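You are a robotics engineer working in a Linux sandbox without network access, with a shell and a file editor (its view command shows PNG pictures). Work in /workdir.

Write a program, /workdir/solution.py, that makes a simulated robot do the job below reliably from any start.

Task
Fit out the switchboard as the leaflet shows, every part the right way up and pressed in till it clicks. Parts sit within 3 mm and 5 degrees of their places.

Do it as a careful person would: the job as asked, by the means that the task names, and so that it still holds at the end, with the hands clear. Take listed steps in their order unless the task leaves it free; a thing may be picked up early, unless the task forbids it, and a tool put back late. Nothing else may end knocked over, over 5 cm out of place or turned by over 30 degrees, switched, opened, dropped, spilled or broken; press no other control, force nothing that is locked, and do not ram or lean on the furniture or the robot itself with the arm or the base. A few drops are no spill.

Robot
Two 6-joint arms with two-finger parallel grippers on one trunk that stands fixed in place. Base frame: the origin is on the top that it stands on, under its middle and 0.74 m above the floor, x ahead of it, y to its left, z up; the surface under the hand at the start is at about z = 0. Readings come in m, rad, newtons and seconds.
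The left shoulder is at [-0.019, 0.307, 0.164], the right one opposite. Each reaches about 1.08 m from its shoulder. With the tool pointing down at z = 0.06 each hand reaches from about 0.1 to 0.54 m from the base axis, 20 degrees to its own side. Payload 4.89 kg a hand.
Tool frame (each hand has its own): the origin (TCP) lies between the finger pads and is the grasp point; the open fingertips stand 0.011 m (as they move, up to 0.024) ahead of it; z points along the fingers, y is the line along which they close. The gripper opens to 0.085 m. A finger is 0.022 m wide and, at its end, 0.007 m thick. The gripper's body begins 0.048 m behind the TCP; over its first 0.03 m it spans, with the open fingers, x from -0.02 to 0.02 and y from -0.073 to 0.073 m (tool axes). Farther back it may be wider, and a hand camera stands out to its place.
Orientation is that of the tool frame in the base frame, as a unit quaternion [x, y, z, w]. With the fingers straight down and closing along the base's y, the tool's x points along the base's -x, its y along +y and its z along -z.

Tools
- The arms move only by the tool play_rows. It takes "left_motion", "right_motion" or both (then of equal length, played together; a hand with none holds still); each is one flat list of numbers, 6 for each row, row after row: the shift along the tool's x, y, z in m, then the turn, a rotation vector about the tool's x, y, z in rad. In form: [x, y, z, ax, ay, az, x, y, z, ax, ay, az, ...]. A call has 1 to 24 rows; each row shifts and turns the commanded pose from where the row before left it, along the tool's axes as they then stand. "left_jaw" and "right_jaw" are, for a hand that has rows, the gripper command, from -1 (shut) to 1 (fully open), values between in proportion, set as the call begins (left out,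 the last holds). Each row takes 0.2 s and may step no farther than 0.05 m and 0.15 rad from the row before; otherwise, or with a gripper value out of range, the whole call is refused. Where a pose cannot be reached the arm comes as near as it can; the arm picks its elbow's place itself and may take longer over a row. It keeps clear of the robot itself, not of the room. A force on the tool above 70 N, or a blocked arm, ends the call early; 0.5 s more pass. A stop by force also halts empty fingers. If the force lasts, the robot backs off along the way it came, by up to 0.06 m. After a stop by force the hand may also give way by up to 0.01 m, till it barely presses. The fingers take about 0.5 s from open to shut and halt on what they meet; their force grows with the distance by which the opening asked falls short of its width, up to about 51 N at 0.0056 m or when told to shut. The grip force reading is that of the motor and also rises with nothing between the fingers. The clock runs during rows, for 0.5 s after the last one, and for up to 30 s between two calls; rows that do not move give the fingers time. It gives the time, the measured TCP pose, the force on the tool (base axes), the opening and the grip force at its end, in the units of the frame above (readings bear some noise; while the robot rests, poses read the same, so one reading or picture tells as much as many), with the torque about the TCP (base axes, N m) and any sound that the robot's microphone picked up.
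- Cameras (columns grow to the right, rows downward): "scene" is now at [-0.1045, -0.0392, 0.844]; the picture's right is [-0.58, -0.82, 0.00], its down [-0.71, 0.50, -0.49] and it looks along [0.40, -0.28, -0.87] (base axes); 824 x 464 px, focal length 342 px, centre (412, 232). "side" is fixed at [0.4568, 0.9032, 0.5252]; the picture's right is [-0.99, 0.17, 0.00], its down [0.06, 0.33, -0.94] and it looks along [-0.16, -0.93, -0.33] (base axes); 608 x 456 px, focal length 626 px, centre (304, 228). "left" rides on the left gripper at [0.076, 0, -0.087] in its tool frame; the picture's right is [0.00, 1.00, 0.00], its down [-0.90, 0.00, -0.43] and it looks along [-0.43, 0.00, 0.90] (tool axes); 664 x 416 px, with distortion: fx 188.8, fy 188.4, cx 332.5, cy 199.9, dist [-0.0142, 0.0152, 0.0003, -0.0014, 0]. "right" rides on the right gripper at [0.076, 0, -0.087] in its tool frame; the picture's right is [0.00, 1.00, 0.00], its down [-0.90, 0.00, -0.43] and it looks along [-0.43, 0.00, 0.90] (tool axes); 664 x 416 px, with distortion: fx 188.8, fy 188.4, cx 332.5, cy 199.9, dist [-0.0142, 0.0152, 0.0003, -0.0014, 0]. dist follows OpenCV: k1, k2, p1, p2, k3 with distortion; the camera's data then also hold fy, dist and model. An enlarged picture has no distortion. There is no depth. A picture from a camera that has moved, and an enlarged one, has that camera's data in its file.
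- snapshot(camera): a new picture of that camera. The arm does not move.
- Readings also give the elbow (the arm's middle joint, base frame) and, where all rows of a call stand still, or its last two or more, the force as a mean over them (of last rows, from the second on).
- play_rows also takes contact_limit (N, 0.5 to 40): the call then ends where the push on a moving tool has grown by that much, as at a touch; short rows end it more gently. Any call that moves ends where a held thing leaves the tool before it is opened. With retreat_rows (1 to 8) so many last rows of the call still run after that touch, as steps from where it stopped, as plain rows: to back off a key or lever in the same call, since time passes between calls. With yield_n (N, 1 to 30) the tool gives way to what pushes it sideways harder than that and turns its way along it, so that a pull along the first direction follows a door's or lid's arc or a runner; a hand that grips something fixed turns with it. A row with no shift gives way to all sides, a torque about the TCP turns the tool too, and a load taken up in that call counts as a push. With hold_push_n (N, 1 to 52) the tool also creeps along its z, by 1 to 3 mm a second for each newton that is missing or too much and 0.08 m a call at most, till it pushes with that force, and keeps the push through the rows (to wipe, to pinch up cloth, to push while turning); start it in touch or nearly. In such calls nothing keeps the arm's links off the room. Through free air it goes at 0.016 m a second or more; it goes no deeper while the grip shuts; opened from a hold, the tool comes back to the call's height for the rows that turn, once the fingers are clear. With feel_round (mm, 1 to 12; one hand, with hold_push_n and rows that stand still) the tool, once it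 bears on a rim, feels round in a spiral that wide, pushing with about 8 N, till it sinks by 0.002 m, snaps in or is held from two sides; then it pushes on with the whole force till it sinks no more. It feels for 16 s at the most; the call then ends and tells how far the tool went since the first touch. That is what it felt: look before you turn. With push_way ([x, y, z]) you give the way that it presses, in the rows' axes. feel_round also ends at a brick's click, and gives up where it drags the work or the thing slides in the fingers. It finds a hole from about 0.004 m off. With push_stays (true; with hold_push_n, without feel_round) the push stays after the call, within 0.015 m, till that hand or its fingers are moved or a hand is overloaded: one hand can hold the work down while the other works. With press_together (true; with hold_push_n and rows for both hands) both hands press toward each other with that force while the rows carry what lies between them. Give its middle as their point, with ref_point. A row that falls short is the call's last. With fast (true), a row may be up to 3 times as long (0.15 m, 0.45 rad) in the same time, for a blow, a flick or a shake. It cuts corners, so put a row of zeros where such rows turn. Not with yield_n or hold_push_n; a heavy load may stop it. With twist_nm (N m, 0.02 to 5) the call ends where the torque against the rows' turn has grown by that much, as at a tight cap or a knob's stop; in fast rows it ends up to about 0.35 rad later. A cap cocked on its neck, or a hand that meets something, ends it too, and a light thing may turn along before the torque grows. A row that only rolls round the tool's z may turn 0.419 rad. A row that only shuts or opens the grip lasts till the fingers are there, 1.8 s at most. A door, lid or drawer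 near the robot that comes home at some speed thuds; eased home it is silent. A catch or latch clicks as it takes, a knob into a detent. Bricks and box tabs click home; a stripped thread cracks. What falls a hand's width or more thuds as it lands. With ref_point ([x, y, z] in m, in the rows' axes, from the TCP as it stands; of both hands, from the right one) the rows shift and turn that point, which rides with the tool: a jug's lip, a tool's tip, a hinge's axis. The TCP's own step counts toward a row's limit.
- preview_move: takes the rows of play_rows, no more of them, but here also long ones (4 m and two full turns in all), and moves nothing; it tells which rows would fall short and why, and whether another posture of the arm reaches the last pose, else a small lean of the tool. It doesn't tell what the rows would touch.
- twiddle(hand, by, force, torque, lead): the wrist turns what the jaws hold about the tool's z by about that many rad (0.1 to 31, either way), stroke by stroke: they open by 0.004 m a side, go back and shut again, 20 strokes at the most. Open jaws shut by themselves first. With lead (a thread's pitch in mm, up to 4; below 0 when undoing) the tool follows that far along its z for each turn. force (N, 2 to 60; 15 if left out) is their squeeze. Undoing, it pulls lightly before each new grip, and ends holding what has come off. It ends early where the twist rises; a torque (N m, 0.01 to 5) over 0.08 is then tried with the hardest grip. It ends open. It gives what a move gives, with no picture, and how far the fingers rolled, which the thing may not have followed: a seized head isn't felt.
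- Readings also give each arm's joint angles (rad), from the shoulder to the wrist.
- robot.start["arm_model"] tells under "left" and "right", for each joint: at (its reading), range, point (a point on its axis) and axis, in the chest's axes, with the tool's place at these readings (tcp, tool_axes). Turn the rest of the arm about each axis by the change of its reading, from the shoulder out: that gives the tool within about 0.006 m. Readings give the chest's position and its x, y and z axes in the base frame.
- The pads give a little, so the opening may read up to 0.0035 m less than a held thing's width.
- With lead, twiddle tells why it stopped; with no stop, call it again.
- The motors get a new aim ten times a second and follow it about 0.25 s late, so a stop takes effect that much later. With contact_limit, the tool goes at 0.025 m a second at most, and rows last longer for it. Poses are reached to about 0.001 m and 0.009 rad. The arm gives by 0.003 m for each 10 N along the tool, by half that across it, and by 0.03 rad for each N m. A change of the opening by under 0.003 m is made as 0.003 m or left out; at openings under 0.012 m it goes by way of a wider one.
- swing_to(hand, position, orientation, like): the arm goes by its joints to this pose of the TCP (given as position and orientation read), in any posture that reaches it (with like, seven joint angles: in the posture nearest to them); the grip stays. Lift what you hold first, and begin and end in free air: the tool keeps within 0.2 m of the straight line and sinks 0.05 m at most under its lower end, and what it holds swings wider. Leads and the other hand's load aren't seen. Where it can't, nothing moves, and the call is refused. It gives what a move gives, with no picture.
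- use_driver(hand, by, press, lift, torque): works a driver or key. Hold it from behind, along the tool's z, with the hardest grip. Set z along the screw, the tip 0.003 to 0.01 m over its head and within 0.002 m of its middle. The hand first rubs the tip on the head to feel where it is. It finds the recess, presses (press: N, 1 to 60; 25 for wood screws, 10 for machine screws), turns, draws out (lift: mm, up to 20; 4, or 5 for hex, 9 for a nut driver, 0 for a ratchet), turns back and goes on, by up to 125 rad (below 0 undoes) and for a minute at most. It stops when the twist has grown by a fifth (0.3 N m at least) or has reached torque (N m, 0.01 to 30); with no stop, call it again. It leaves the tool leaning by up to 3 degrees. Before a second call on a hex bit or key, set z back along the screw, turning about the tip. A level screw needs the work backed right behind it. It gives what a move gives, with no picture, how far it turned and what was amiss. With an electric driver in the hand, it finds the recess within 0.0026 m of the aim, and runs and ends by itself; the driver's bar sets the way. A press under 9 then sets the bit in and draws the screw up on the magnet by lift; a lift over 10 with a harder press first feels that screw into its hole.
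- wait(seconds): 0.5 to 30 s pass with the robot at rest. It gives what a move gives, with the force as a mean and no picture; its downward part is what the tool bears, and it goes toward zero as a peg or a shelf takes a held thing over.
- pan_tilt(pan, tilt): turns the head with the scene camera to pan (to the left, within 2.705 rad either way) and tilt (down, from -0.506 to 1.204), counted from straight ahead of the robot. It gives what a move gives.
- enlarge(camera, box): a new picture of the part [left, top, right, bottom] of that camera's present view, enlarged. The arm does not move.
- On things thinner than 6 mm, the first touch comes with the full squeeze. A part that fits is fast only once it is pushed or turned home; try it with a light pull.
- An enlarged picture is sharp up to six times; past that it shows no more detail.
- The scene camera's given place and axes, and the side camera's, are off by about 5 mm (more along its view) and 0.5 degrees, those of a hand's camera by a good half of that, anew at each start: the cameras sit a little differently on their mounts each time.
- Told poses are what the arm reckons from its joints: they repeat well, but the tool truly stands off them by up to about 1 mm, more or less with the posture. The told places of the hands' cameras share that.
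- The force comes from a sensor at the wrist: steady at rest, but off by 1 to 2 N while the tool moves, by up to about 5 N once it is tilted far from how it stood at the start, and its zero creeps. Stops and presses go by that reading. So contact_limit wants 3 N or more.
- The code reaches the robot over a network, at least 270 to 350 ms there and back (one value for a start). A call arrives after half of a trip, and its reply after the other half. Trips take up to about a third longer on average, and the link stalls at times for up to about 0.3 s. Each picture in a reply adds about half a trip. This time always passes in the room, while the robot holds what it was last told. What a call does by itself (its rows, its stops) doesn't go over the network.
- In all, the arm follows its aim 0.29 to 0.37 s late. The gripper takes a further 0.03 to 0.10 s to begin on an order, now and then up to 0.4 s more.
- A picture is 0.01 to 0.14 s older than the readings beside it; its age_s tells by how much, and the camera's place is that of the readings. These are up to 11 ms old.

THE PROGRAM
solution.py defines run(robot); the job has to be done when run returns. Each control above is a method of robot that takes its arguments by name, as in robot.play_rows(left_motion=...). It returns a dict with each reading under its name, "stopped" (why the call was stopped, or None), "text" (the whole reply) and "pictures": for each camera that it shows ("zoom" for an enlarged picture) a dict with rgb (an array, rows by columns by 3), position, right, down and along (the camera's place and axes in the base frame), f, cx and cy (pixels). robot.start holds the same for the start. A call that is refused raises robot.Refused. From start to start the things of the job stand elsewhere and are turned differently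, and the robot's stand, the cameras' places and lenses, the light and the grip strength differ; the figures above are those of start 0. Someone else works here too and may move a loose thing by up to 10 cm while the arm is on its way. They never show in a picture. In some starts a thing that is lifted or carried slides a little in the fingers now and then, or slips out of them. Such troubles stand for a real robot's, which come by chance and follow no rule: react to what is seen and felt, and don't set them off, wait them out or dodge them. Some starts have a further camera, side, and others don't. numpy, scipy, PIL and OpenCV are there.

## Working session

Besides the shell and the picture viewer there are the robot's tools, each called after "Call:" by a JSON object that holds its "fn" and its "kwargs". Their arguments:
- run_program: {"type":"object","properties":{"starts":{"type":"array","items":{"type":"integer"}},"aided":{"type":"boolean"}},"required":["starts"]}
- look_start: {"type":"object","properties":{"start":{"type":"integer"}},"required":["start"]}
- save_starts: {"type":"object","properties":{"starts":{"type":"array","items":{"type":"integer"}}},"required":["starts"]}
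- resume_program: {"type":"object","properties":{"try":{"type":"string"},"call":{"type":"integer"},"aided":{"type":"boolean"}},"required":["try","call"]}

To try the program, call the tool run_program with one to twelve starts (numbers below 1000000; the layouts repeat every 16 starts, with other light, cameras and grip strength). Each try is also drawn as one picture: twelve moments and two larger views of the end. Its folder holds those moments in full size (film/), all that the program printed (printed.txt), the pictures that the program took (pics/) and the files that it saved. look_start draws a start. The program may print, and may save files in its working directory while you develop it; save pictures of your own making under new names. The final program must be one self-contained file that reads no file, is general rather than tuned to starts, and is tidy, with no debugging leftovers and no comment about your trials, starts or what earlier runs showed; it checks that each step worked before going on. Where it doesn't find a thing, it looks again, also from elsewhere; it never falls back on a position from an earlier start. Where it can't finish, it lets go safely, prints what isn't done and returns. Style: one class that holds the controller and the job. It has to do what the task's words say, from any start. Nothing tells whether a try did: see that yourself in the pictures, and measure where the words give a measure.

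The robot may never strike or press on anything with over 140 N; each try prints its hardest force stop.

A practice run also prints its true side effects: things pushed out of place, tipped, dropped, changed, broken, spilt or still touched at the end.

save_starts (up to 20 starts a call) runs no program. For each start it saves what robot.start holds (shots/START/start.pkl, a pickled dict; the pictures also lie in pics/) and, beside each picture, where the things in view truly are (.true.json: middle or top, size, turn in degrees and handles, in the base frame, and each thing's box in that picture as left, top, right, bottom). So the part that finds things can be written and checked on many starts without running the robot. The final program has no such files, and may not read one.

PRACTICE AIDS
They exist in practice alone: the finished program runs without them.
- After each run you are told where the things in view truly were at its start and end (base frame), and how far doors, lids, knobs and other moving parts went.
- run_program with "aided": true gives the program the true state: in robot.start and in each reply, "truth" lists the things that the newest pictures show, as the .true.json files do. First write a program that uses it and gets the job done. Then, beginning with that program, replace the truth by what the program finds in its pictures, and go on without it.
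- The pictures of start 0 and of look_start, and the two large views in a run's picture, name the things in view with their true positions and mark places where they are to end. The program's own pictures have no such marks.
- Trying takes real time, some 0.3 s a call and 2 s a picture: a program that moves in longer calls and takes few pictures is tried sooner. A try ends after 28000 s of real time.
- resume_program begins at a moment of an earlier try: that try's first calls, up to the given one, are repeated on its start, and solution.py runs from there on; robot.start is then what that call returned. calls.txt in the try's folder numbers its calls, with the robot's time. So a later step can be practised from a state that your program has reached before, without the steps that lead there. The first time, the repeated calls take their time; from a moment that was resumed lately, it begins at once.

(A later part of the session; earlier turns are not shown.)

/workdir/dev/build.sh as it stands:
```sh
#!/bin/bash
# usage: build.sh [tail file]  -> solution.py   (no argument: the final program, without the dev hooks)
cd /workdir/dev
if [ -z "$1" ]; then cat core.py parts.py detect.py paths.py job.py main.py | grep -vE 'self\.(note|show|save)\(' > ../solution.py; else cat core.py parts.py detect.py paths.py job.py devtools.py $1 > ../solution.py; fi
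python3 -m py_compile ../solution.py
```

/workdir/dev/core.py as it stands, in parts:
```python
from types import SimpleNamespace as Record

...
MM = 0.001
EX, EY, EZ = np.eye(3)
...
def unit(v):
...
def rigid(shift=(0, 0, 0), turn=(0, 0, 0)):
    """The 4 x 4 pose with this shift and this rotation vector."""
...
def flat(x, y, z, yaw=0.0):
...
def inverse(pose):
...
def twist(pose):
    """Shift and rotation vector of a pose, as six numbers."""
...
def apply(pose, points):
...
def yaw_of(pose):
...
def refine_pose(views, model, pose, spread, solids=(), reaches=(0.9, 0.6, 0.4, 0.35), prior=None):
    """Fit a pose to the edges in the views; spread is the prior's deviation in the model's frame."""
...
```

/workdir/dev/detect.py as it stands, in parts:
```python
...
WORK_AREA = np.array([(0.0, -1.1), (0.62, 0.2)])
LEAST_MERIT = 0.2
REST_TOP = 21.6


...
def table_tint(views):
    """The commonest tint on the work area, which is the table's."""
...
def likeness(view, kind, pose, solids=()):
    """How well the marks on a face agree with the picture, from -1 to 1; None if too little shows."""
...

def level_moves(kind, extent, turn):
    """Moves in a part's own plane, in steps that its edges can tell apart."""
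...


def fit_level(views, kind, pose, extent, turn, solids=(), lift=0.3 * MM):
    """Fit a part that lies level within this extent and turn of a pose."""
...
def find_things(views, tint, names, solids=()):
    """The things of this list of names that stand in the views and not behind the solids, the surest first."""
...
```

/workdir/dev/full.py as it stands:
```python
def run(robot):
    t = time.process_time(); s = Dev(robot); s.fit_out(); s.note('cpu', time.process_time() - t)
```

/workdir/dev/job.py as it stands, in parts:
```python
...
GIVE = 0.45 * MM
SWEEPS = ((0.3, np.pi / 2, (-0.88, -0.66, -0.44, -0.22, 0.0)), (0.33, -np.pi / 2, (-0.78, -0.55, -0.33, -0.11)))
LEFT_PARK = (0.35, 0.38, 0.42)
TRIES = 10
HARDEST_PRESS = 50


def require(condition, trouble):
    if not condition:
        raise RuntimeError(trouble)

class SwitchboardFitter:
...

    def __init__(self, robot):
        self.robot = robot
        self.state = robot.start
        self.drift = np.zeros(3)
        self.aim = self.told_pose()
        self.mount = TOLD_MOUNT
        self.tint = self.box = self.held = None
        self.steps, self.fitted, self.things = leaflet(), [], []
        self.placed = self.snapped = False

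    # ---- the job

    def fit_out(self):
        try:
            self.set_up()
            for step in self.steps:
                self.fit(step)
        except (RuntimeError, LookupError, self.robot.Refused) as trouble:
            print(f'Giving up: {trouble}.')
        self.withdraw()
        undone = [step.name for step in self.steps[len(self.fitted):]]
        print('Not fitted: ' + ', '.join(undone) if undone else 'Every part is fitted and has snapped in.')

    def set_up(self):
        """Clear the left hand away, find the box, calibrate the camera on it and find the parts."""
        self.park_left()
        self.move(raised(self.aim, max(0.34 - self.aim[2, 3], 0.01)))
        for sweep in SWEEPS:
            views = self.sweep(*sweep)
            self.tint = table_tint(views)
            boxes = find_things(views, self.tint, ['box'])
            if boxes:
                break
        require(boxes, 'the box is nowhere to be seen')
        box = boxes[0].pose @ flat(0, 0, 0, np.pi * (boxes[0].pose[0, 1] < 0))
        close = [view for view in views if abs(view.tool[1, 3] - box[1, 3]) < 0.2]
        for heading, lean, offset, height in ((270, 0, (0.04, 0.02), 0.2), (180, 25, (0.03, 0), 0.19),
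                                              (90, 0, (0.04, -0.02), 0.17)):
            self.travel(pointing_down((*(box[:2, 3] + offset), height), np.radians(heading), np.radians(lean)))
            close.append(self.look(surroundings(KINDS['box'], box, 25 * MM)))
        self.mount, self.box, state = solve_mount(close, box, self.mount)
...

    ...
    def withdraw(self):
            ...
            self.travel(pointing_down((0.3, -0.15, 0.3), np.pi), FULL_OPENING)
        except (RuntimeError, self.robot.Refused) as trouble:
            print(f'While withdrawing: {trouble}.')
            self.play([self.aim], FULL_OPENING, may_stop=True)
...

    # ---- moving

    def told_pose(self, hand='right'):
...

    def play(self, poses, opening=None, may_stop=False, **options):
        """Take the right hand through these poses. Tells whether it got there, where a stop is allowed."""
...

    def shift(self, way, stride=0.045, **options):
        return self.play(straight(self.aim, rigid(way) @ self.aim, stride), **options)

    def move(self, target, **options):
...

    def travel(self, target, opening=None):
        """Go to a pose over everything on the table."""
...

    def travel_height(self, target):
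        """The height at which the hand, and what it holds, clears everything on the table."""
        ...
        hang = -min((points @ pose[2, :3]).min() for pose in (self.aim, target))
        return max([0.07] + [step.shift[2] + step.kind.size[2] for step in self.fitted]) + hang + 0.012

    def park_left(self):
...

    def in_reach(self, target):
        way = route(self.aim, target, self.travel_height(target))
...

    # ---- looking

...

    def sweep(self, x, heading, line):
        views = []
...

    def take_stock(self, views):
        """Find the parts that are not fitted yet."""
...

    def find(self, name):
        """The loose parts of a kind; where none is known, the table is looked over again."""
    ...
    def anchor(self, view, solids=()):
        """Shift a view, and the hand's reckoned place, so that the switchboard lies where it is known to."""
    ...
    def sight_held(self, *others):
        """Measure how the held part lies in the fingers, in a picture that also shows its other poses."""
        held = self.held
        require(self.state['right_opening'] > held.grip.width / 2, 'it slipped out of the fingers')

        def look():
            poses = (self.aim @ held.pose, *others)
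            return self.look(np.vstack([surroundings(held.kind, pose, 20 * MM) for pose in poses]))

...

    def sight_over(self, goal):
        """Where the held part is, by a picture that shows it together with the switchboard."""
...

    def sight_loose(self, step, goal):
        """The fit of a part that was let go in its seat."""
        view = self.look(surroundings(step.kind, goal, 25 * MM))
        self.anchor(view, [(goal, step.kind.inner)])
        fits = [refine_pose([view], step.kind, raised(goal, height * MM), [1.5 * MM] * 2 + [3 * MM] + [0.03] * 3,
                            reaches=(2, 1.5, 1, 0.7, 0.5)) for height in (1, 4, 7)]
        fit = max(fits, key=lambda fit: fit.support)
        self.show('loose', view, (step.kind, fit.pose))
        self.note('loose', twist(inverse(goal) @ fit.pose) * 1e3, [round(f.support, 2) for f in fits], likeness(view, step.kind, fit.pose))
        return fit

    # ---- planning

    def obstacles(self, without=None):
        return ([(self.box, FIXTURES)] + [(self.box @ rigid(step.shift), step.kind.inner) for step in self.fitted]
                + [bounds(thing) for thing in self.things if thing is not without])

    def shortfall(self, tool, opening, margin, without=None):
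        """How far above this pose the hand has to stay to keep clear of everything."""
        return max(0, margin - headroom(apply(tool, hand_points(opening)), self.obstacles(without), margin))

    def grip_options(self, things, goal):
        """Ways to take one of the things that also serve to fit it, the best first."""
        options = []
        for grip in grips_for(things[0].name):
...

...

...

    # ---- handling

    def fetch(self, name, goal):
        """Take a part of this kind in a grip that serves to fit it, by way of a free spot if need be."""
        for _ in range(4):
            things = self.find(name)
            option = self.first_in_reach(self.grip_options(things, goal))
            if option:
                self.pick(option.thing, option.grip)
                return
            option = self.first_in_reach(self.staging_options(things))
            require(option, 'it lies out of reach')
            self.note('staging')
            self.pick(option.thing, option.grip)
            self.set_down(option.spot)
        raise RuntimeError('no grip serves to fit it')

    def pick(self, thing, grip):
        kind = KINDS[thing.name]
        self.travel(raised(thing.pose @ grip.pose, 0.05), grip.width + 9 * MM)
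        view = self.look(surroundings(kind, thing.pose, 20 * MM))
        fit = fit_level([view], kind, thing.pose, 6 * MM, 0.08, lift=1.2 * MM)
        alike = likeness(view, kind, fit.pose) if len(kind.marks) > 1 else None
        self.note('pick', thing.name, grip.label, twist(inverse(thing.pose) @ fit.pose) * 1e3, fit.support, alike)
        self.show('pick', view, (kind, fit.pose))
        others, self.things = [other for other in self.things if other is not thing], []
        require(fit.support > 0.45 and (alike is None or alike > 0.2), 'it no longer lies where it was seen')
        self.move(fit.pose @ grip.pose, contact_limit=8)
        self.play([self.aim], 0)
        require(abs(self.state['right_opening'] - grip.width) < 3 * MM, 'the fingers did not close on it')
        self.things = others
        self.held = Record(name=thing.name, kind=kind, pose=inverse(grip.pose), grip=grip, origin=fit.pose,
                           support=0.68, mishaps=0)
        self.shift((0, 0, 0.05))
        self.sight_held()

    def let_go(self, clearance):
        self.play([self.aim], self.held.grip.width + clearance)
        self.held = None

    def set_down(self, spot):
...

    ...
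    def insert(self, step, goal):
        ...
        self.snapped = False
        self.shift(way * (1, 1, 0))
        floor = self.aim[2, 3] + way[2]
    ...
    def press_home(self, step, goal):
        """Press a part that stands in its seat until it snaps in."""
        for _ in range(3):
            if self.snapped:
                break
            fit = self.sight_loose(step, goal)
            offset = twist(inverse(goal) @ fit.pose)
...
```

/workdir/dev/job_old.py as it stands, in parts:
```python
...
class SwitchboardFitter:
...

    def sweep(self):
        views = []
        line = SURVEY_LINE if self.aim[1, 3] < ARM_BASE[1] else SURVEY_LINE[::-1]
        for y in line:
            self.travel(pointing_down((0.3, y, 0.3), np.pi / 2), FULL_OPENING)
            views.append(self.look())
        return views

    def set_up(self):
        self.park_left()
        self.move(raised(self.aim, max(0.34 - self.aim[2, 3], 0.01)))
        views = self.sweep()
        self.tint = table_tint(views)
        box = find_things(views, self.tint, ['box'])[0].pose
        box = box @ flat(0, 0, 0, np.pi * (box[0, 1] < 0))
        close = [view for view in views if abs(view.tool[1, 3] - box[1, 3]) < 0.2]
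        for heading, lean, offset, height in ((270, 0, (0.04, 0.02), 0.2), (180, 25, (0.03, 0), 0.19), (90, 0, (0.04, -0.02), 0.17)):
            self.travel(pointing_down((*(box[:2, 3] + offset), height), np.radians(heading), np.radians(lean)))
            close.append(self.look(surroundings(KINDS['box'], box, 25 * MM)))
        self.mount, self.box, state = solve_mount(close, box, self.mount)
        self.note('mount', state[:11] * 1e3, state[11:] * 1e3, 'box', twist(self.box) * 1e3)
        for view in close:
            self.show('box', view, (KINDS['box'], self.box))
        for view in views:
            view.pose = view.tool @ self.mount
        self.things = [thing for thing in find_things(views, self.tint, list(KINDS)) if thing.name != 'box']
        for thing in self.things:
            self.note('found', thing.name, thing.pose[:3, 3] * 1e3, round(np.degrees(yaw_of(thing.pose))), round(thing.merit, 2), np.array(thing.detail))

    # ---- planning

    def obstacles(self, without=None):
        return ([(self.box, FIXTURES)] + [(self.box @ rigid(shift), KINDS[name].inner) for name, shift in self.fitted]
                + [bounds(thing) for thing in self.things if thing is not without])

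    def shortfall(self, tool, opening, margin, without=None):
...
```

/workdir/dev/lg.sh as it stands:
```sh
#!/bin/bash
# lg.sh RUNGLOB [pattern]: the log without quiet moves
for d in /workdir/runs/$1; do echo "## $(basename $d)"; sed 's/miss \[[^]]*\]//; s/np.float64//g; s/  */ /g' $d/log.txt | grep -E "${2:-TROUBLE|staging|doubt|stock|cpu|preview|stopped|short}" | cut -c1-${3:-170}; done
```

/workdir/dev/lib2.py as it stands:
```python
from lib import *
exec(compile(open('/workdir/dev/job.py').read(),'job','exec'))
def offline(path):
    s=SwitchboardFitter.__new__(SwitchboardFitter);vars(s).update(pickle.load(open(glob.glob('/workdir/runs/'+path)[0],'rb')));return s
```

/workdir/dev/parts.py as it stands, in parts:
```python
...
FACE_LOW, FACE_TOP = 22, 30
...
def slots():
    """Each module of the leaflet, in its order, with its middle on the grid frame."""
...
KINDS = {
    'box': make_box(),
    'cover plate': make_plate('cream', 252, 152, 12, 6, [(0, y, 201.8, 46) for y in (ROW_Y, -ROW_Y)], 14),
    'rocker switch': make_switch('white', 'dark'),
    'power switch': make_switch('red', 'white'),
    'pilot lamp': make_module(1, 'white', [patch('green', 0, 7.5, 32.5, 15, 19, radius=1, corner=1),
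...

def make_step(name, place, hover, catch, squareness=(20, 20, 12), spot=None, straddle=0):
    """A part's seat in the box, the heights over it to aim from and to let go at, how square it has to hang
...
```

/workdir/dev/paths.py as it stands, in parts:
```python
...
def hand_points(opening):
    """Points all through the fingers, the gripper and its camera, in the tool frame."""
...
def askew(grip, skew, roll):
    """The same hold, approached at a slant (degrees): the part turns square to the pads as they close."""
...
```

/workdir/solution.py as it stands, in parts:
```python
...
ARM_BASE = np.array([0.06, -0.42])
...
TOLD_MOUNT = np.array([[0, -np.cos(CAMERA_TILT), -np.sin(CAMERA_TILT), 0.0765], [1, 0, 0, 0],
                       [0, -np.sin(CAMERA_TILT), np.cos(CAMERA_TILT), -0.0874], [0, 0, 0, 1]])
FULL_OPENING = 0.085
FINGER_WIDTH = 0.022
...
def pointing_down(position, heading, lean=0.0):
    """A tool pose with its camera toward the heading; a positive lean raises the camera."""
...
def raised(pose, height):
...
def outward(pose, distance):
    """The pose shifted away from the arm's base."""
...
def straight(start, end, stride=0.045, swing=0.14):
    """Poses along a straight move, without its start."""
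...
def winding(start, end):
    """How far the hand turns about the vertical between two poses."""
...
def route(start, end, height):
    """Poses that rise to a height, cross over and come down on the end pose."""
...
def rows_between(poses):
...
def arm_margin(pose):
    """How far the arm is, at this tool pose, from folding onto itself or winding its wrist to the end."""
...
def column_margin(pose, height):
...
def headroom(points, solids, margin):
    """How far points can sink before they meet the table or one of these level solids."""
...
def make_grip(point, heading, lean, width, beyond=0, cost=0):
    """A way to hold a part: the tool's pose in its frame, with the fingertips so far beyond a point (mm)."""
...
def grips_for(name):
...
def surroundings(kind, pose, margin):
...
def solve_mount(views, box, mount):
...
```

```bash
cd /workdir/dev; python3 - <<'EOF'
import glob,re,collections,numpy as np
P=collections.defaultdict(list)
for f in sorted(glob.glob('/workdir/runs/026*/log.txt')):
    name=None
    for l in open(f):
        l=l.replace('np.float64','')
        if '] == ' in l: name=l.split('== ')[1].strip()
        if '] loose' in l and ('frame' in name or 'cover' in name or 'knob' in name): print(f[-15:-8],name,re.sub(' +',' ',l.strip()))
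        if '] pressed' in l:
            n=re.findall(r'-?\d+\.?\d*(?:e-?\d+)?',l);P[name].append((round(float(n[2]),1),round(float(n[5]))))
for k,v in P.items(): print(k,v)
EOF
./lg.sh '026*' 'inserted' 60 | awk '{printf "%s ", $1=="##"? "\n"$2 : $4"/"$6}'
```

```text
start16 0 grid frame [39 84] loose [-0.3 -0.01 0.82 -1.51 0.56 0.16] [(0.84), (0.52), (0.37)] 0.07602641356043223
start16 15 cover plate [395 680] loose [-0.3 -0.01 0.61 -3.02 9.07 2.02] [(0.7), (0.7), (0.51)] 0.44
start16 16 blue knob [416 716] loose [-0.27 -0.19 1.09 -5.11 5.11 1.74] [(0.82), (0.82), (0.81)] 0.0001731702466599718
start16 17 orange knob [437 749] loose [ 0.05 -0.11 0.95 -0.66 -1.64 -3.56] [(0.88), (0.81), (0.32)] -9.769537885847315e-05
start17 0 grid frame [49 99] loose [ 0.1 -0.07 0.68 -0.22 2.67 -2.19] [(0.78), (0.5), (0.35)] 0.08733903269442549
start18 0 grid frame [37 85] loose [ 0.09 0.25 0.85 -1.26 3.32 1.78] [(0.77), (0.49), (0.34)] 0.07625430682136367
start18 15 cover plate [374 664] loose [ -0.5 0.34 1.14 -12.63 12.91 -0.55] [(0.77), (0.76), (0.45)] 0.38
start18 16 blue knob [396 703] loose [ 0.46 0.11 0.99 -1.27 0.44 -1.64] [(0.76), (0.77), (0.34)] -5.6815415962767354e-05
start18 17 orange knob [417 738] loose [ 0.11 0.2 0.65 5.17 -5.49 -4.35] [(0.78), (0.76), (0.36)] -4.3214458000783644e-05
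start20 0 grid frame [45 92] loose [ 0.29 0.45 0.8 -0.52 1.35 0.29] [(0.77), (0.49), (0.37)] 0.06111495132007558
start20 15 cover plate [429 723] loose [ 0.06 -0.65 6.55 28.7 -11.81 -2.55] [(0.41), (0.46), (0.47)] 0.55
start20 15 cover plate [438 739] loose [ -3.66 0.2 4.45 2.39 -30.14 -5.58] [(0.66), (0.9), (0.73)] 0.47
start22 0 grid frame [37 83] loose [ 0.06 0.07 0.96 1.17 2.44 -1.54] [(0.8), (0.5), (0.48)] 0.08858388376204554
start22 15 cover plate [382 663] loose [ 0.25 -0.49 2.41 -0.69 10.23 0.3 ] [(0.72), (0.73), (0.72)] 0.41
start22 16 blue knob [403 699] loose [ 0.02 -0.25 1.04 -3.51 1.42 0.21] [(0.79), (0.8), (0.8)] 0.00011135667767232412
start22 17 orange knob [438 754] loose [-0.07 -0.03 1.31 2.02 0.74 -0.2 ] [(0.84), (0.84), (0.31)] -0.00026544998231950635
start23 0 grid frame [39 88] loose [ 0.16 -0.12 0.31 -0.17 1.29 -1.18] [(0.76), (0.48), (0.4)] 0.06364870874432163
start24 0 grid frame [45 90] loose [ 0.72 -1.47 4.36 -66.76 1.22 -3.07] [(0.77), (0.49), (0.48)] 0.05625155653527129
0 grid frame [(-2.1, 44), (-1.9, 45), (-0.8, 34), (-1.5, 44), (-1.3, 31), (-2.4, 40)]
1 pilot lamp [(-2.5, 30), (-2.3, 30), (-1.6, 43), (-2.1, 41), (-2.5, 29)]
2 rocker switch [(-3.9, 25), (-2.9, 17), (-2.9, 27), (-3.5, 28), (-4.1, 23)]
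3 rocker switch [(-3.5, 28), (-2.9, 40), (-3.6, 36), (-3.4, 40), (-4.2, 36)]
4 rocker switch [(-3.7, 24), (-3.1, 38), (-3.1, 35), (-3.2, 25), (-4.2, 24)]
5 bell push [(-1.0, 32), (-0.1, 24), (-0.5, 20), (-0.9, 32), (-1.1, 19)]
6 fan regulator [(-1.4, 34), (-0.6, 24), (-1.0, 32), (-0.9, 33), (-1.9, 41)]
7 dimmer [(-1.9, 30), (-1.4, 33), (-1.6, 20), (-1.0, 33), (-2.7, 28)]
8 power switch [(-3.9, 37), (-2.8, 42), (-3.6, 23), (-3.8, 27), (-4.6, 37)]
9 white socket [(-1.7, 32), (-0.7, 34), (-0.9, 29), (-1.1, 21), (-1.9, 29)]
10 rocker switch [(-4.3, 25), (-3.7, 37), (-3.4, 25), (-3.3, 14), (-4.3, 32)]
11 rocker switch [(-3.8, 24), (-3.3, 27), (-3.7, 24), (-3.6, 23)]
12 charging port [(-2.1, 31), (-1.3, 31), (-1.2, 33), (-1.5, 26)]
13 power switch [(-4.0, 30), (-3.0, 23), (-3.1, 26), (-3.5, 22)]
14 grey socket [(-1.9, 20), (-1.1, 33), (-1.5, 40), (-1.3, 43)]
15 cover plate [(-3.7, 28), (-2.5, 41), (3.4, 57), (-1.4, 33)]
16 blue knob [(-2.0, 30), (-1.3, 30), (-1.6, 19)]
17 orange knob [(-2.5, 29), (-1.6, 20), (-2.2, 28)]
18 phone adaptor [(-1.0, 22)]

026_start16 1.5/1.5 5.0/5.0 3.41/3.41 2.89/2.89 3.3/3.3 3.81/3.81 4.1/4.1 4.35/4.35 5.35/5.35 6.67/6.67 6.84/6.84 11.05/11.05 17.45/9.53 17.37/9.27 15.18/9.26 8.65/8.65 9.86/9.86 11.02/11.02 1.5/1.5 1.5/1.5 9.4/1.5 7.35/1.5 9.56/1.5 8.97/1.5 9.03/1.5 8.26/1.5 8.86/1.5 8.64/1.5 8.64/1.5 8.66/1.5 
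026_start17 1.5/1.5 
026_start18 1.5/1.5 8.34/8.34 3.35/3.35 3.77/3.77 3.69/3.69 3.49/3.49 4.35/4.35 4.07/4.07 5.91/5.91 4.79/4.79 8.0/8.0 13.66/13.66 11.89/11.89 8.45/8.45 9.24/9.24 11.09/11.09 1.5/1.5 1.5/1.5 6.07/1.5 8.09/1.5 9.33/1.5 9.72/1.5 9.69/1.5 8.92/1.5 9.44/1.5 9.08/1.5 9.12/1.5 9.19/1.5 9.22/1.5 
026_start20 1.5/1.5 3.33/3.33 3.17/3.17 4.24/4.24 3.2/3.2 4.28/4.28 4.25/4.25 1.5/1.5 2.22/1.5 10.58/10.58 10.27/10.27 11.69/11.69 12.94/7.45 4.11/4.11 3.03/3.03 12.65/12.65 
026_start22 1.5/1.5 1.5/1.5 3.43/3.43 7.57/1.5 3.9/3.9 3.76/3.76 4.11/4.11 4.33/4.33 4.93/4.93 5.13/5.13 7.62/7.62 15.56/15.56 17.29/9.05 15.43/9.07 7.73/7.73 9.03/9.03 11.44/11.44 1.5/1.5 8.44/1.5 7.71/1.5 1.5/1.5 8.97/1.5 9.0/1.5 8.94/1.5 10.64/1.5 9.32/1.5 9.42/1.5 9.6/1.5 9.18/1.5 9.07/1.5 10.06/1.5 
026_start23 1.5/1.5 5.01/5.01 8.23/4.0 3.85/3.85 3.22/3.22 4.56/4.56 4.96/4.96 4.85/4.85 1.5/1.5 10.61/10.61 9.47/9.47 
026_start24 1.5/1.5 
026_start25 6.32/1.5 8.95/1.5 7.66/1.5 7.5/1.5 7.81/1.5 7.77/1.5 7.5/1.5 8.41/1.5 8.15/1.5 8.42/1.5 
```

```bash
cd /workdir/dev; python3 - <<'EOF'
j=open('job.py').read()
def sub(start,end,new):
    global j
    a=j.index(start);b=j.index(end,a)
    j=j[:a]+new+j[b:]

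j=j.replace("""LEFT_PARK = (0.35, 0.38, 0.42)
""","""LEFT_PARK = (0.35, 0.38, 0.42)
# Heading, lean, offset and height of the hand for the pictures of the box.
BOX_OVERVIEW = (180, 25, (0.03, 0), 0.26)
BOX_CLOSE_UPS = ((270, 0, (0.04, 0.02), 0.2), (180, 25, (0.03, 0), 0.19), (90, 0, (0.04, -0.02), 0.17))
# Plates pass under the arm's shoulder at this height, and go along the rows in a lane further out.
PLATE_HEIGHT = 0.069
LANE_OFFSET, LANE_HEIGHT = 0.07, 0.085
""")
sub("    def __init__(self, robot):","    # ---- moving",'''    def __init__(self, robot):
        self.robot = robot
        self.state = robot.start
        self.chance = np.random.default_rng(0)
        self.drift = np.zeros(3)
        self.aim = self.told_pose()
        self.mount = TOLD_MOUNT
        self.tint = self.box = self.held = self.placed = None
        self.steps, self.fitted, self.things = leaflet(), [], []
        self.sweeps = self.setbacks = 0
        self.snapped = False

    # ---- the job

    def fit_out(self):
        try:
            self.set_up()
            for step in self.steps:
                self.fit(step)
        except (RuntimeError, LookupError, self.robot.Refused) as trouble:
            print(f'Giving up: {trouble}.')
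        self.withdraw()
        undone = [step.name for step in self.steps[len(self.fitted):]]
        print('Not fitted: ' + ', '.join(undone) if undone else 'Every part is fitted.')

    def set_up(self):
        """Clear the left hand away, find the box, calibrate the camera on it and find the parts."""
        self.park_left()
        self.move(raised(self.aim, max(0.34 - self.aim[2, 3], 0.01)))
        for _ in range(4):
            try:
                views = self.sweep()
                self.tint = table_tint(views)
                self.calibrate(views)
                self.take_stock(views)
                return
            except RuntimeError as trouble:
                print(f'Setting up: {trouble}.')
                self.note('TROUBLE', trouble)
        raise LookupError('the box could not be measured')

    def fit(self, step):
        goal = self.box @ rigid(step.shift)
        for self.setbacks in range(TRIES):
            self.note('==', len(self.fitted), step.name)
            try:
                if self.setbacks:
                    self.recover()
                if not (self.held or self.placed):
                    self.fetch(step.name, goal)
                if self.held:
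                    self.insert(step, goal)
                self.press_home(step, goal)
                self.fitted.append(step)
                self.save(f'{len(self.fitted):02d}')
                return
            except RuntimeError as trouble:
                print(f'{step.name}: {trouble}.')
                self.note('TROUBLE', trouble)
        raise RuntimeError(f'the {step.name} would not go in')

    def recover(self):
        """Get the hand clear after a mishap, and put down what it can't fit as it holds it."""
        self.play([self.aim], may_stop=True)
        if self.held and not self.holds():
            self.held, self.placed = None, self.held
        if not self.held:
            self.play([self.aim], max(self.state['right_opening'] + 4 * MM, 0.02), may_stop=True)
        plate = self.held and self.held.kind.family == 'plate'
        height = PLATE_HEIGHT - self.held_pose()[2, 3] if plate else self.travel_height(self.aim) - self.aim[2, 3]
        self.shift(max(height, 0) * EZ, may_stop=True)
        if self.held:
            self.held.mishaps += 1
            if self.held.mishaps > 2:
                self.set_down(self.held.origin)

    def withdraw(self):
        """Put down what is still held and take the hand away."""
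        try:
            if self.held and self.holds():
                self.set_down(self.held.origin)
        except (RuntimeError, self.robot.Refused):
            self.shift((0, 0, -self.aim[2, 3]), 4 * MM, may_stop=True, contact_limit=5)
            self.play([self.aim], self.held.grip.opening, may_stop=True)
        self.held = None
        self.shift((0, 0, 0.04), may_stop=True)
        self.play(route(self.aim, pointing_down((0.3, -0.15, 0.3), np.pi), 0.2, 0.06), FULL_OPENING, may_stop=True)

''')
sub("    def play(self, poses","    def shift(",'''    def held_pose(self):
        return self.aim @ self.held.pose

    def holds(self):
        return self.state['right_opening'] > self.held.grip.width / 2

    def play(self, poses, opening=None, may_stop=False, **options):
        """Take the right hand through these poses. Tells whether it got there, where a stop is allowed."""
        if opening is not None:
            options['right_jaw'] = float(np.clip(2 * opening / FULL_OPENING - 1, -1, 1))
        for first in range(0, len(poses), 24):
            batch = poses[first:first + 24]
            self.state = self.robot.play_rows(right_motion=rows_between([self.aim, *batch]), **options)
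            self.snapped |= 'snap' in self.state['text'].partition('heard')[2]
            told, stopped = self.told_pose(), self.state['stopped'] or ''
            miss = twist(inverse(batch[-1]) @ told)
            self.note('play', len(batch), options, 'miss', miss * 1e3, 'F', self.state['right_ft_force'], 'open', self.state['right_opening'], self.state['text'].split('head pan')[-1].partition('\\n')[2].replace('\\n', ' | '))
            give = np.linalg.norm(self.state['right_ft_force']) * GIVE
            self.aim = batch[-1]
            if stopped or np.linalg.norm(miss[:3]) > 3 * MM + give or np.linalg.norm(miss[3:]) > 0.025 + 5 * give:
                self.note('TEXT', stopped, '|', self.state['text'].split('time')[0][:300])
                self.aim = told
                if "row's line" in stopped:
                    nearest = min(batch, key=lambda pose: np.linalg.norm(pose[:3, 3] - told[:3, 3]))
                    self.aim = rigid(told[:3, 3] - nearest[:3, 3]) @ nearest
                require(may_stop, 'the hand was stopped' if stopped else 'the hand fell short')
                return False
        return True

''')
sub("    def travel(self, target","    def travel_height(",'''    def route_to(self, target):
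        """A route over everything on the table that the arm can follow to a pose, or None."""
        for margin in (0.02, 0.04, 0.07):
            way = route(self.aim, target, self.travel_height(target), margin)
            if min(map(arm_margin, way)) > 0.04:
                return way
            some = way[::-int(np.ceil(len(way) / 24))][::-1]
            text = self.robot.preview_move(right_motion=rows_between([self.aim, *some]))['text']
            if 'short' not in text:
                return way
            self.note('preview', margin, len(some), text[:250])
        return None

    def travel(self, target, opening=None):
        for may_stop in (True, False):
            way = self.route_to(target) or route(self.aim, target, self.travel_height(target), 0.07)
            if self.play(way, opening, may_stop):
                break
            require(not self.state['stopped'], 'the hand was stopped on its way')

''')
sub("    def in_reach(self, target):","    # ---- looking","")
sub("    def sweep(self, x","    def take_stock(",'''    def sweep(self):
        """Pictures of the whole work area, each time from somewhere else."""
        x, heading, line = SWEEPS[self.sweeps % 2]
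        jitter = self.chance.uniform(-0.03, 0.03, 3) * (self.sweeps > 1)
        self.sweeps += 1
        views = []
        for y in line if self.aim[1, 3] < ARM_BASE[1] else line[::-1]:
            self.travel(pointing_down(jitter + (x, y, 0.3), heading), FULL_OPENING)
            views.append(self.look())
            self.show('sweep', views[-1])
        return views

    def calibrate(self, views):
        """Find the box in the views, look at it from all round, and fit it and the camera's mount to that."""
        def spot(views):
            boxes = find_things(views, self.tint, ['box'])
            require(boxes, 'the box is not to be seen')
            return boxes[0].pose @ flat(0, 0, 0, np.pi * (boxes[0].pose[0, 1] < 0))

        def look(box, heading, lean, offset, height, margin=0.025):
            self.travel(pointing_down((*(box[:2, 3] + offset), height), np.radians(heading), np.radians(lean)))
            return self.look(surroundings(KINDS['box'], box, margin))

        close = [look(spot(views), *BOX_OVERVIEW, 0.09)]
        box = spot(close)
        close += [look(box, *stand) for stand in BOX_CLOSE_UPS]
        fit = solve_mount(close, box)
        self.note('mount', twist(inverse(TOLD_MOUNT) @ fit.mount) * 1e3, 'box', twist(fit.box) * 1e3, fit.support)
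        for view in close: self.show('box', view, (KINDS['box'], fit.box))
        require(fit.support > 0.4, 'the pictures of the box do not agree')
        self.mount, self.box = fit.mount, fit.box
        for view in views:
            view.pose = view.tool @ self.mount

''')
j=j.replace("""        for sweep in SWEEPS:
            if all(thing.name != name for thing in self.things):
                views += self.sweep(*sweep)
""","""        for _ in range(3):
            if all(thing.name != name for thing in self.things):
                views += self.sweep()
""")
j=j.replace("""        require(self.state['right_opening'] > held.grip.width / 2, 'it slipped out of the fingers')

        def look():
            poses = (self.aim @ held.pose, *others)
""","""        require(self.holds(), 'it slipped out of the fingers')

        def look():
            poses = (self.held_pose(), *others)
""")
sub("    def sight_loose(","    # ---- planning",'''    def sight_loose(self, step, goal):
        """The pose of a part that was let go at its seat, or None if it is not there."""
        view = self.look(surroundings(step.kind, goal, 25 * MM))
        self.anchor(view, [(goal, step.kind.inner)])
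        fits = [refine_pose([view], step.kind, raised(goal, height), [1.5 * MM] * 2 + [3 * MM] + [0.03] * 3,
                            reaches=(2, 1.5, 1, 0.7, 0.5)) for height in np.arange(MM, step.catch + 8 * MM, 3 * MM)]
        fit = max(fits, key=lambda fit: fit.support)
        self.show('loose', view, (step.kind, fit.pose))
        self.note('loose', twist(inverse(goal) @ fit.pose) * 1e3, np.array([f.support for f in fits]), evidence(view, step.kind, fit))
        return fit.pose if evidence(view, step.kind, fit) > LEAST_EVIDENCE else None

    def sight_standing(self, thing):
        """The pose of a part on the table that is still about where it was seen, the way round that it shows."""
        kind = KINDS[thing.name]
        view = self.look(surroundings(kind, thing.pose, 20 * MM))
        fits = [fit_level([view], kind, thing.pose @ flat(0, 0, 0, 2 * np.pi * way / kind.turns), 6 * MM, 0.08,
                          lift=1.2 * MM) for way in range(kind.turns)]
        rates = [evidence(view, kind, fit) - 0.1 * (way > 0) for way, fit in enumerate(fits)]
        self.note('pick', thing.name, twist(inverse(thing.pose) @ fits[0].pose) * 1e3, fits[0].support, np.array(rates))
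        self.show('pick', view, (kind, fits[0].pose))
        require(max(rates) > LEAST_EVIDENCE, 'it no longer lies where it was seen')
        return fits[np.argmax(rates)].pose

''')
sub("    def grip_options(","    # ---- handling",'''    def grasp_cost(self, grip, margin):
        """What speaks against a grip; after a setback chance has a say, so that another one is tried."""
        return grip.cost + max(0, 0.018 - margin) / 0.002 + self.setbacks * self.chance.random()

    def grip_options(self, things, goal):
        """Ways to take one of the things that also serve to fit it, the best first."""
        options = []
        for grip in grips_for(things[0].name):
            place = goal @ grip.pose
            if arm_margin(place) < -0.02:
                continue
            gap = self.shortfall(place, grip.width + 4 * MM, 0.7 * MM)
            place = raised(place, gap)
            for thing in things:
                grasp = thing.pose @ grip.pose
                margin = min(column_margin(grasp, 0.125), column_margin(place, 0.125))
                turn = winding(grasp, place)
                if gap > 0.015 or margin < 0 or turn > np.pi and KINDS[thing.name].family == 'plate':
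                    continue
                if not self.shortfall(grasp, grip.opening, 2 * MM, thing):
                    cost = self.grasp_cost(grip, margin) + gap / 0.005 + turn / 4
                    options.append(Record(thing=thing, grip=grip, poses=(grasp, place), cost=cost))
        return sorted(options, key=lambda option: option.cost)

    def staging_options(self, things):
        """Ways to take one of the things and stand it on a free spot within easy reach, the best first."""
        grips = [askew(grip, skew, roll) for grip in grips_for(things[0].name)
                 for skew in (0, 12, -12, 24, -24) for roll in (0, 10, -10, 20, -20)]
        takes = [(column_margin(thing.pose @ grip.approach, 0.125), thing, grip) for thing in things for grip in grips]
        spots = [self.box @ flat(x, y, 0) for x in (-0.3, -0.25, -0.2, 0.2, 0.25, 0.3) for y in (0.03, 0.07, 0.11)]
        spots = [spot for spot in spots if headroom(spot[None, :3, 3], self.obstacles(), 0.05) > -MM]
        for margin, thing, grip in sorted(takes, key=lambda take: self.grasp_cost(take[2], take[0])):
            grasp = thing.pose @ grip.approach
            if margin < 0 or self.shortfall(grasp, grip.opening, 2 * MM, thing):
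                continue
            for spot in sorted(spots, key=lambda spot: np.linalg.norm(spot[:2, 3] - thing.pose[:2, 3])):
                place = spot @ grip.pose
                if column_margin(place, 0.125) > 0.015 and not self.shortfall(place, grip.opening, 2 * MM):
                    yield Record(thing=thing, grip=grip, spot=spot, poses=(grasp, place))
                    break

    def first_in_reach(self, options):
        for option in islice(options, 10):
            if all(self.route_to(outward(pose, -4 * MM)) for pose in option.poses):
                return option
        return None

''')
j=j[:j.index("    # ---- handling")]+'''    # ---- handling

    def fetch(self, name, goal):
        """Take a part of this kind in a grip that serves to fit it, by way of a free spot if need be."""
        for _ in range(4):
            things = self.find(name)
            option = self.first_in_reach(self.grip_options(things, goal))
            if option:
                self.pick(option.thing, option.grip)
                return
            option = KINDS[name].family != 'plate' and self.first_in_reach(self.staging_options(things))
            if not option:
                self.things = []
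                raise RuntimeError('it lies out of reach')
            self.note('staging')
            self.pick(option.thing, option.grip)
            self.set_down(option.spot)
        raise RuntimeError('no grip serves to fit it')

    def pick(self, thing, grip):
        """Take a part from the table. If that fails, what is known of the table is no longer trusted."""
        self.note('grip', grip.label)
        self.travel(raised(thing.pose @ grip.approach, 0.05), grip.opening)
        known, self.things = self.things, []
        expected, thing.pose = thing.pose, self.sight_standing(thing)
        if abs(yaw_of(inverse(expected) @ thing.pose)) > 1:
            self.things = known
            raise RuntimeError('it stands another way round')
        self.move(thing.pose @ grip.approach, contact_limit=8)
        self.close_on(thing.name, grip, inverse(grip.pose), thing.pose)
        self.things = [other for other in known if other is not thing]
        self.shift((0, 0, 0.05))
        self.sight_held()

    def close_on(self, name, grip, pose, origin):
        self.play([self.aim], 0)
        require(abs(self.state['right_opening'] - grip.width) < 3 * MM, 'the fingers did not close on it')
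        self.held = Record(name=name, kind=KINDS[name], pose=pose, grip=grip, origin=origin, support=0.68, mishaps=0)

    def take_out(self, pose):
        """Take hold again of a part that has not gone into its seat."""
        part = self.placed
        opening = part.grip.width + 4 * MM
        tool = flat(*pose[:3, 3], yaw_of(pose)) @ part.grip.pose
        tool = raised(tool, self.shortfall(tool, opening, 0.7 * MM))
        self.travel(raised(tool, 0.02), opening)
        self.move(tool, may_stop=True, contact_limit=6)
        self.close_on(part.name, part.grip, inverse(self.aim) @ flat(*pose[:3, 3], yaw_of(pose)), part.origin)
        self.placed = None

    def let_go(self, clearance):
        self.play([self.aim], self.held.grip.width + clearance)
        self.held = None

    def set_down(self, spot):
        held = self.held
        self.carry(raised(spot, 0.02))
        self.sight_held()
        self.move(raised(spot, 0.006) @ inverse(held.pose))
        self.shift((0, 0, -0.007), 2 * MM, may_stop=True, contact_limit=4)
        self.let_go(9 * MM)
        self.things.append(Record(name=held.name, pose=spot))

    def carry(self, target):
        """Bring the held part to a pose; a plate goes low, and is watched for tilting on its way."""
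        if self.held.kind.family != 'plate':
            self.travel(target @ inverse(self.held.pose))
            return
        start = self.held_pose()
        self.shift((PLATE_HEIGHT - start[2, 3]) * EZ)
        if abs(target[1, 3] - start[1, 3]) > 0.1:
            for end in (start, target):
                lane = flat(self.box[0, 3] + LANE_OFFSET, end[1, 3], LANE_HEIGHT, yaw_of(target))
                self.move(lane @ inverse(self.held.pose), contact_limit=6)
                self.sight_held()
            self.move(lane @ inverse(self.held.pose))
        self.move(raised(target, PLATE_HEIGHT - target[2, 3]) @ inverse(self.held.pose), contact_limit=6)
        self.move(target @ inverse(self.held.pose))

    def align(self, step, goal, hover):
        """Hang the held part at a hover pose, as square to its goal as the step wants; gives its pose there."""
        pose = self.sight_over(goal)
        for _ in range(6):
            if (np.abs(twist(inverse(goal) @ pose)[3:]) < step.squareness).all():
                break
            tool = hover @ inverse(pose) @ self.aim
            self.play([*straight(self.aim, tool @ rigid(turn=(0, 0, 0.03))), tool])
            pose = self.sight_over(goal)
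        return pose

    def insert(self, step, goal):
        """Lower the held part into its seat as far as the fingers can go, and let go of it."""
        hover = raised(goal, step.hover)
        if step.name == 'grid frame':
            hover = hover @ flat(-0.07, 0.012, 0)
        self.carry(hover)
        way = (goal - self.align(step, goal, hover))[:3, 3]
        gap = max(self.shortfall(goal @ inverse(self.held.pose), self.held.grip.width + 4 * MM, 0.7 * MM), 1.5 * MM)
        require(gap < step.catch + 2 * MM, 'it lies too deep in the fingers')
        self.snapped = False
        self.shift(way * (1, 1, 0) + self.error)
        floor = self.aim[2, 3] + way[2]

        def lower(force):
            """Tells whether the part has got as deep as it has to."""
            self.shift((0, 0, floor + gap - self.aim[2, 3]), 2 * MM, may_stop=True, contact_limit=force)
            require(self.holds(), 'it slipped out of the fingers')
            self.note('inserted', (self.aim[2, 3] - floor) * 1e3, 'gap', gap * 1e3)
            return self.aim[2, 3] - floor < max(gap + MM, step.catch)

        if not lower(6):
            require(step.kind.family != 'plate', 'it caught on the way in')
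            self.feel_way_in()
            require(self.aim[2, 3] - floor < max(gap + MM, step.catch), 'it caught on the way in')
        if step.kind.family == 'plug':
            lower(18)
        self.placed = self.held
        self.let_go(4 * MM)
        self.shift((0, 0, 0.03))

    def feel_way_in(self):
        """Let the held part, which has caught on a rim, feel round for its opening."""
        self.play([self.aim] * 2, may_stop=True, hold_push_n=12, feel_round=3, push_way=(-self.aim[2, :3]).tolist())
        self.note('felt', self.state['text'].split('time')[0][:300])
        self.aim = rigid((self.told_pose() - self.aim)[:3, 3]) @ self.aim
        require(self.holds(), 'it slipped out of the fingers')

    def press_home(self, step, goal):
        """Press a part that was let go at its seat until it snaps in; take it out again if it can't."""
        presses = 0
        for _ in range(6):
            if self.snapped:
                break
            self.travel(raised(self.fingertips_on(apply(goal, step.spot)), 0.035), step.straddle)
            pose = self.sight_loose(step, goal)
            if pose is None:
                self.placed, self.things = None, []
                raise RuntimeError('it is not at its seat')
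            offset = twist(inverse(goal) @ pose)
            if presses == 3 and np.linalg.norm(offset[:3]) < 2.5 * MM:
                print(f'The {step.name} sits in its place, but no click was heard.')
                break
            if presses < 3 and offset[2] < step.proud and np.linalg.norm(offset[:2]) < 2.5 * MM:
                self.press(apply(goal, step.spot), max(apply(pose, step.spot)[2] - apply(goal, step.spot)[2], 2 * MM))
                presses += 1
            elif step.kind.family == 'plate' and self.placed.mishaps < 3:
                self.placed.mishaps += 1
                self.nudge(apply(pose, step.spot), (goal - pose)[:3, 3] + MM * pose[:3, 2] / 0.05)
            else:
                self.take_out(pose)
                raise RuntimeError('it did not go home')
        else:
            require(self.snapped, 'it did not snap in')
        self.placed = None

    def fingertips_on(self, point):
        """The pose in which the leading edge of the fingertips touches a point."""
        grip = make_grip((0, 0, 0), 270, 16, 0)
        return rigid(point - self.box[:3, 3]) @ self.box @ grip.pose @ rigid((FINGER_WIDTH / 2, 0, 0))

    def press(self, point, proud):
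        """Press with the fingertips, harder and harder, on what stands proud of a point."""
        touch = self.fingertips_on(point)
        self.move(raised(touch, proud + 2 * MM))
        while not self.snapped and self.state['right_ft_force'][2] < HARDEST_PRESS:
            depth = touch[2, 3] - self.told_pose()[2, 3]
            if depth > 5 * MM or not self.shift((0, 0, -3.9 * MM), MM, may_stop=True):
                break
        self.note('pressed', (self.told_pose()[2, 3] - touch[2, 3]) * 1e3, self.state['right_ft_force'], self.snapped)
        if not self.move(raised(touch, 0.035), may_stop=True):
            self.move(raised(touch, 0.035))

    def nudge(self, point, way):
        """Drag a plate that rests on a rim this way, with the fingertips laid lightly on a point of it."""
        way = way * (1, 1, 0)
        self.note('nudge', way * 1e3)
        self.move(raised(self.fingertips_on(point), 3 * MM))
        self.shift((0, 0, -0.008), MM, may_stop=True, contact_limit=4)
        self.shift(way + 0.7 * MM * unit(way) - MM * EZ, MM, may_stop=True)
        self.shift((0, 0, 0.035))
'''
j=j.replace("        self.snapped = False\n\n    # ---- the job","        self.snapped = False\n        self.error = np.zeros(3)\n\n    # ---- the job")
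open('job.py','w').write(j)

d=open('detect.py').read()
d=d.replace("LEAST_MERIT = 0.2\n","LEAST_MERIT = 0.2\nLEAST_EVIDENCE = 0.58\n")
d=d.replace('''def level_moves(''','''def evidence(view, kind, fit):
    """How much speaks for a fit: the share of its edges that show, and the marks on its face."""
    alike = likeness(view, kind, fit.pose) if len(kind.marks) > 1 else None
    return fit.support + max(alike or 0, 0) / 2


def level_moves(''')
open('detect.py','w').write(d)
c=open('core.py').read()
c=c.replace("from types import","from itertools import islice\nfrom types import",1)
open('core.py','w').write(c)
q=open('parts.py').read()
a=q.index("def make_step(")
q=q[:a]+'''def make_step(name, place, hover, catch, proud, squareness=(20, 20, 12), spot=None, straddle=0):
    """A part's seat in the box; the heights over it to aim from, to let go under and to press from; how square
    it has to hang (mrad); where to press it, and how wide to keep the fingers for that."""
    spot = (0, 0, KINDS[name].size[2] / MM) if spot is None else spot
    return Record(name=name, kind=KINDS[name], shift=np.array(place) * MM, hover=hover * MM, catch=catch * MM,
                  proud=proud * MM, squareness=np.array(squareness) / 1000, spot=np.array(spot) * MM,
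                  straddle=straddle * MM)


def leaflet():
    """The steps of the leaflet in their order."""
    steps = [make_step('grid frame', (0, 0, 44), 25, 12, 3, (8, 5, 2.5))]
    faces = {}
    for name, x, y in slots():
        faces[name] = np.array([x, y, 36 + FACE_TOP])
        style = dict(spot=(0, 0, FACE_TOP), straddle=16) if name in ('fan regulator', 'dimmer') else {}
        steps.append(make_step(name, (x, y, 36), 37, 16, 17, **style))
    return steps + [
        make_step('cover plate', (0, 0, 52), 17, 13, 3.5, (12, 8, 2.5), (0, 3.5, 12)),
        make_step('blue knob', faces['fan regulator'] + (0, 0, 1), 22, 5, 6, (20, 20, 999)),
        make_step('orange knob', faces['dimmer'] + (0, 0, 1), 22, 5, 6, (20, 20, 999)),
        make_step('phone adaptor', faces['grey socket'] + (0, -7, 0), 28, 12, 12),
        make_step('night light', faces['white socket'] + (0, -7, 0), 28, 12, 12, spot=(0, 5, 43))]
'''
open('parts.py','w').write(q)
EOF
grep -n "heard" ../runs/026_start16/log.txt | head -3; ./build.sh full.py; python3 -m pyflakes ../solution.py 2>/dev/null | head
```

```text
63:[45 96] play 4 {} miss [  3.44  -0.29 -12.93  -1.76   7.65   1.01] F [-13.0, 3.0, 43.6] open 0.0 heard: snap
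89:[66 132] play 4 {} miss [ 1.94  0.54 -8.93  1.05  3.69 -4.66] F [-9.6, -0.8, 30.2] open 0.0 heard: snap
118:[91 173] play 4 {} miss [ 2.45 -0.36 -7.3   3.31  1.71 -6.36] F [-8.9, 0.3, 24.7] open 0.0 heard: snap
```

```bash
cd /workdir/dev; python3 - <<'EOF'
j=open('job.py').read()
def rep(a,b):
    global j
    assert j.count(a)==1,(a,j.count(a))
    j=j.replace(a,b)
rep("        self.error = np.zeros(3)\n","")
rep(" + self.error)",")")
rep("TRIES = 10","TRIES = 12")
rep("""        goal = self.box @ rigid(step.shift)
        for self.setbacks""","""        goal = self.box @ rigid(step.shift)
        self.snapped = False
        for self.setbacks""")
rep("""        self.snapped = False
        self.shift(way * (1, 1, 0))""","""        self.shift(way * (1, 1, 0))""")
rep("""            except RuntimeError as trouble:
                print(f'{step.name}: {trouble}.')""","""            except (RuntimeError, self.robot.Refused) as trouble:
                print(f'{step.name}: {trouble}.')""")
rep("""        self.let_go(4 * MM)
        self.shift((0, 0, 0.03))
""","""        self.let_go(4 * MM)
""")
rep("""        self.play([self.aim], self.held.grip.width + clearance)
        self.held = None
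""","""        \"\"\"Open the fingers by this much and draw them up past the part's top.\"\"\"
        opening = self.held.grip.width + clearance
        depth = self.held_pose()[2, 3] + self.held.kind.size[2] - apply(self.aim, hand_points(opening))[:, 2].min()
        self.play([self.aim], opening)
        self.held = None
        self.shift((0, 0, depth + 0.012))
""")
rep("""        self.let_go(9 * MM)
        self.things.append(Record(name=held.name, pose=spot))""","""        self.things.append(Record(name=held.name, pose=spot))
        self.let_go(9 * MM)""")
rep("""        return max([0.07] + [step.shift[2] + step.kind.size[2] for step in self.fitted]) + hang + 0.012
""","""        tops = [step.shift[2] + step.kind.size[2] + step.proud * (step not in self.fitted)
                for step in self.steps[:len(self.fitted) + bool(self.placed)]]
        return max([0.07] + tops) + hang + 0.012
""")
rep("""        tops = [step.shift[2] + step.kind.size[2] + step.proud * (step not in self.fitted)
                for step in self.steps[:len(self.fitted) + bool(self.placed)]]
""","""        tops = [step.shift[2] + step.kind.size[2] for step in self.fitted]
        if self.placed:
            step = self.steps[len(self.fitted)]
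            tops.append(step.shift[2] + step.kind.size[2] + step.catch)
""")
rep("""        self.shift((PLATE_HEIGHT - start[2, 3]) * EZ)
        if abs(target[1, 3] - start[1, 3]) > 0.1:
""","""        self.shift(max(PLATE_HEIGHT - start[2, 3], 0) * EZ)
        if np.linalg.norm((target - start)[:2, 3]) > 0.01:
""")
rep("""                self.sight_held()
            self.move(lane @ inverse(self.held.pose))
""","""                self.sight_held()
                self.move(lane @ inverse(self.held.pose))
""")
a=j.index("    def withdraw(self):");b=j.index("    # ---- moving")
j=j[:a]+'''    def withdraw(self):
        """Put down what is still held and take the hand away."""
        try:
            if self.held and self.holds():
                self.set_down(self.held.origin)
            self.travel(RIGHT_PARK)
        except (RuntimeError, self.robot.Refused) as trouble:
            print(f'While withdrawing: {trouble}.')
            if self.held:
                self.shift((0, 0, -self.aim[2, 3]), 4 * MM, may_stop=True, contact_limit=5)
                self.play([self.aim], self.held.grip.opening, may_stop=True)
            self.shift((0, 0, 0.08), may_stop=True)

'''+j[b:]
rep("LEFT_PARK = (0.35, 0.38, 0.42)\n","LEFT_PARK = (0.35, 0.38, 0.42)\nRIGHT_PARK = pointing_down((0.3, -0.15, 0.3), np.pi)\n")
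open('job.py','w').write(j)
EOF
./build.sh full.py
python3 - <<'EOF'
import sys;sys.path.insert(0,'/workdir/dev')
from lib2 import *
s=offline('026_start16/state_05.pkl');s.steps=leaflet();s.fitted=s.steps[:5];s.chance=np.random.default_rng(0);s.setbacks=0;s.placed=None
t=time.time();th=[x for x in s.things if x.name=='rocker switch'];o=list(islice(s.staging_options(th),3));print(time.time()-t,[x.grip.label for x in o])
t=time.time();o=s.grip_options(th,s.box@rigid(s.steps[10].shift));print(time.time()-t,[x.grip.label for x in o[:3]])
EOF
```

```text
1.0538222789764404 [(180, 8, np.float64(3.115), np.float64(0.0), 0, 0), (0, 8, np.float64(3.115), np.float64(0.0), 0, 0), (0, -8, np.float64(3.115), np.float64(0.0), 0, 0)]
0.4460015296936035 [(270, 16, np.float64(0.0), np.float64(0.0)), (90, -16, np.float64(0.0), np.float64(0.0)), (270, 24, np.float64(0.0), np.float64(0.0))]
```

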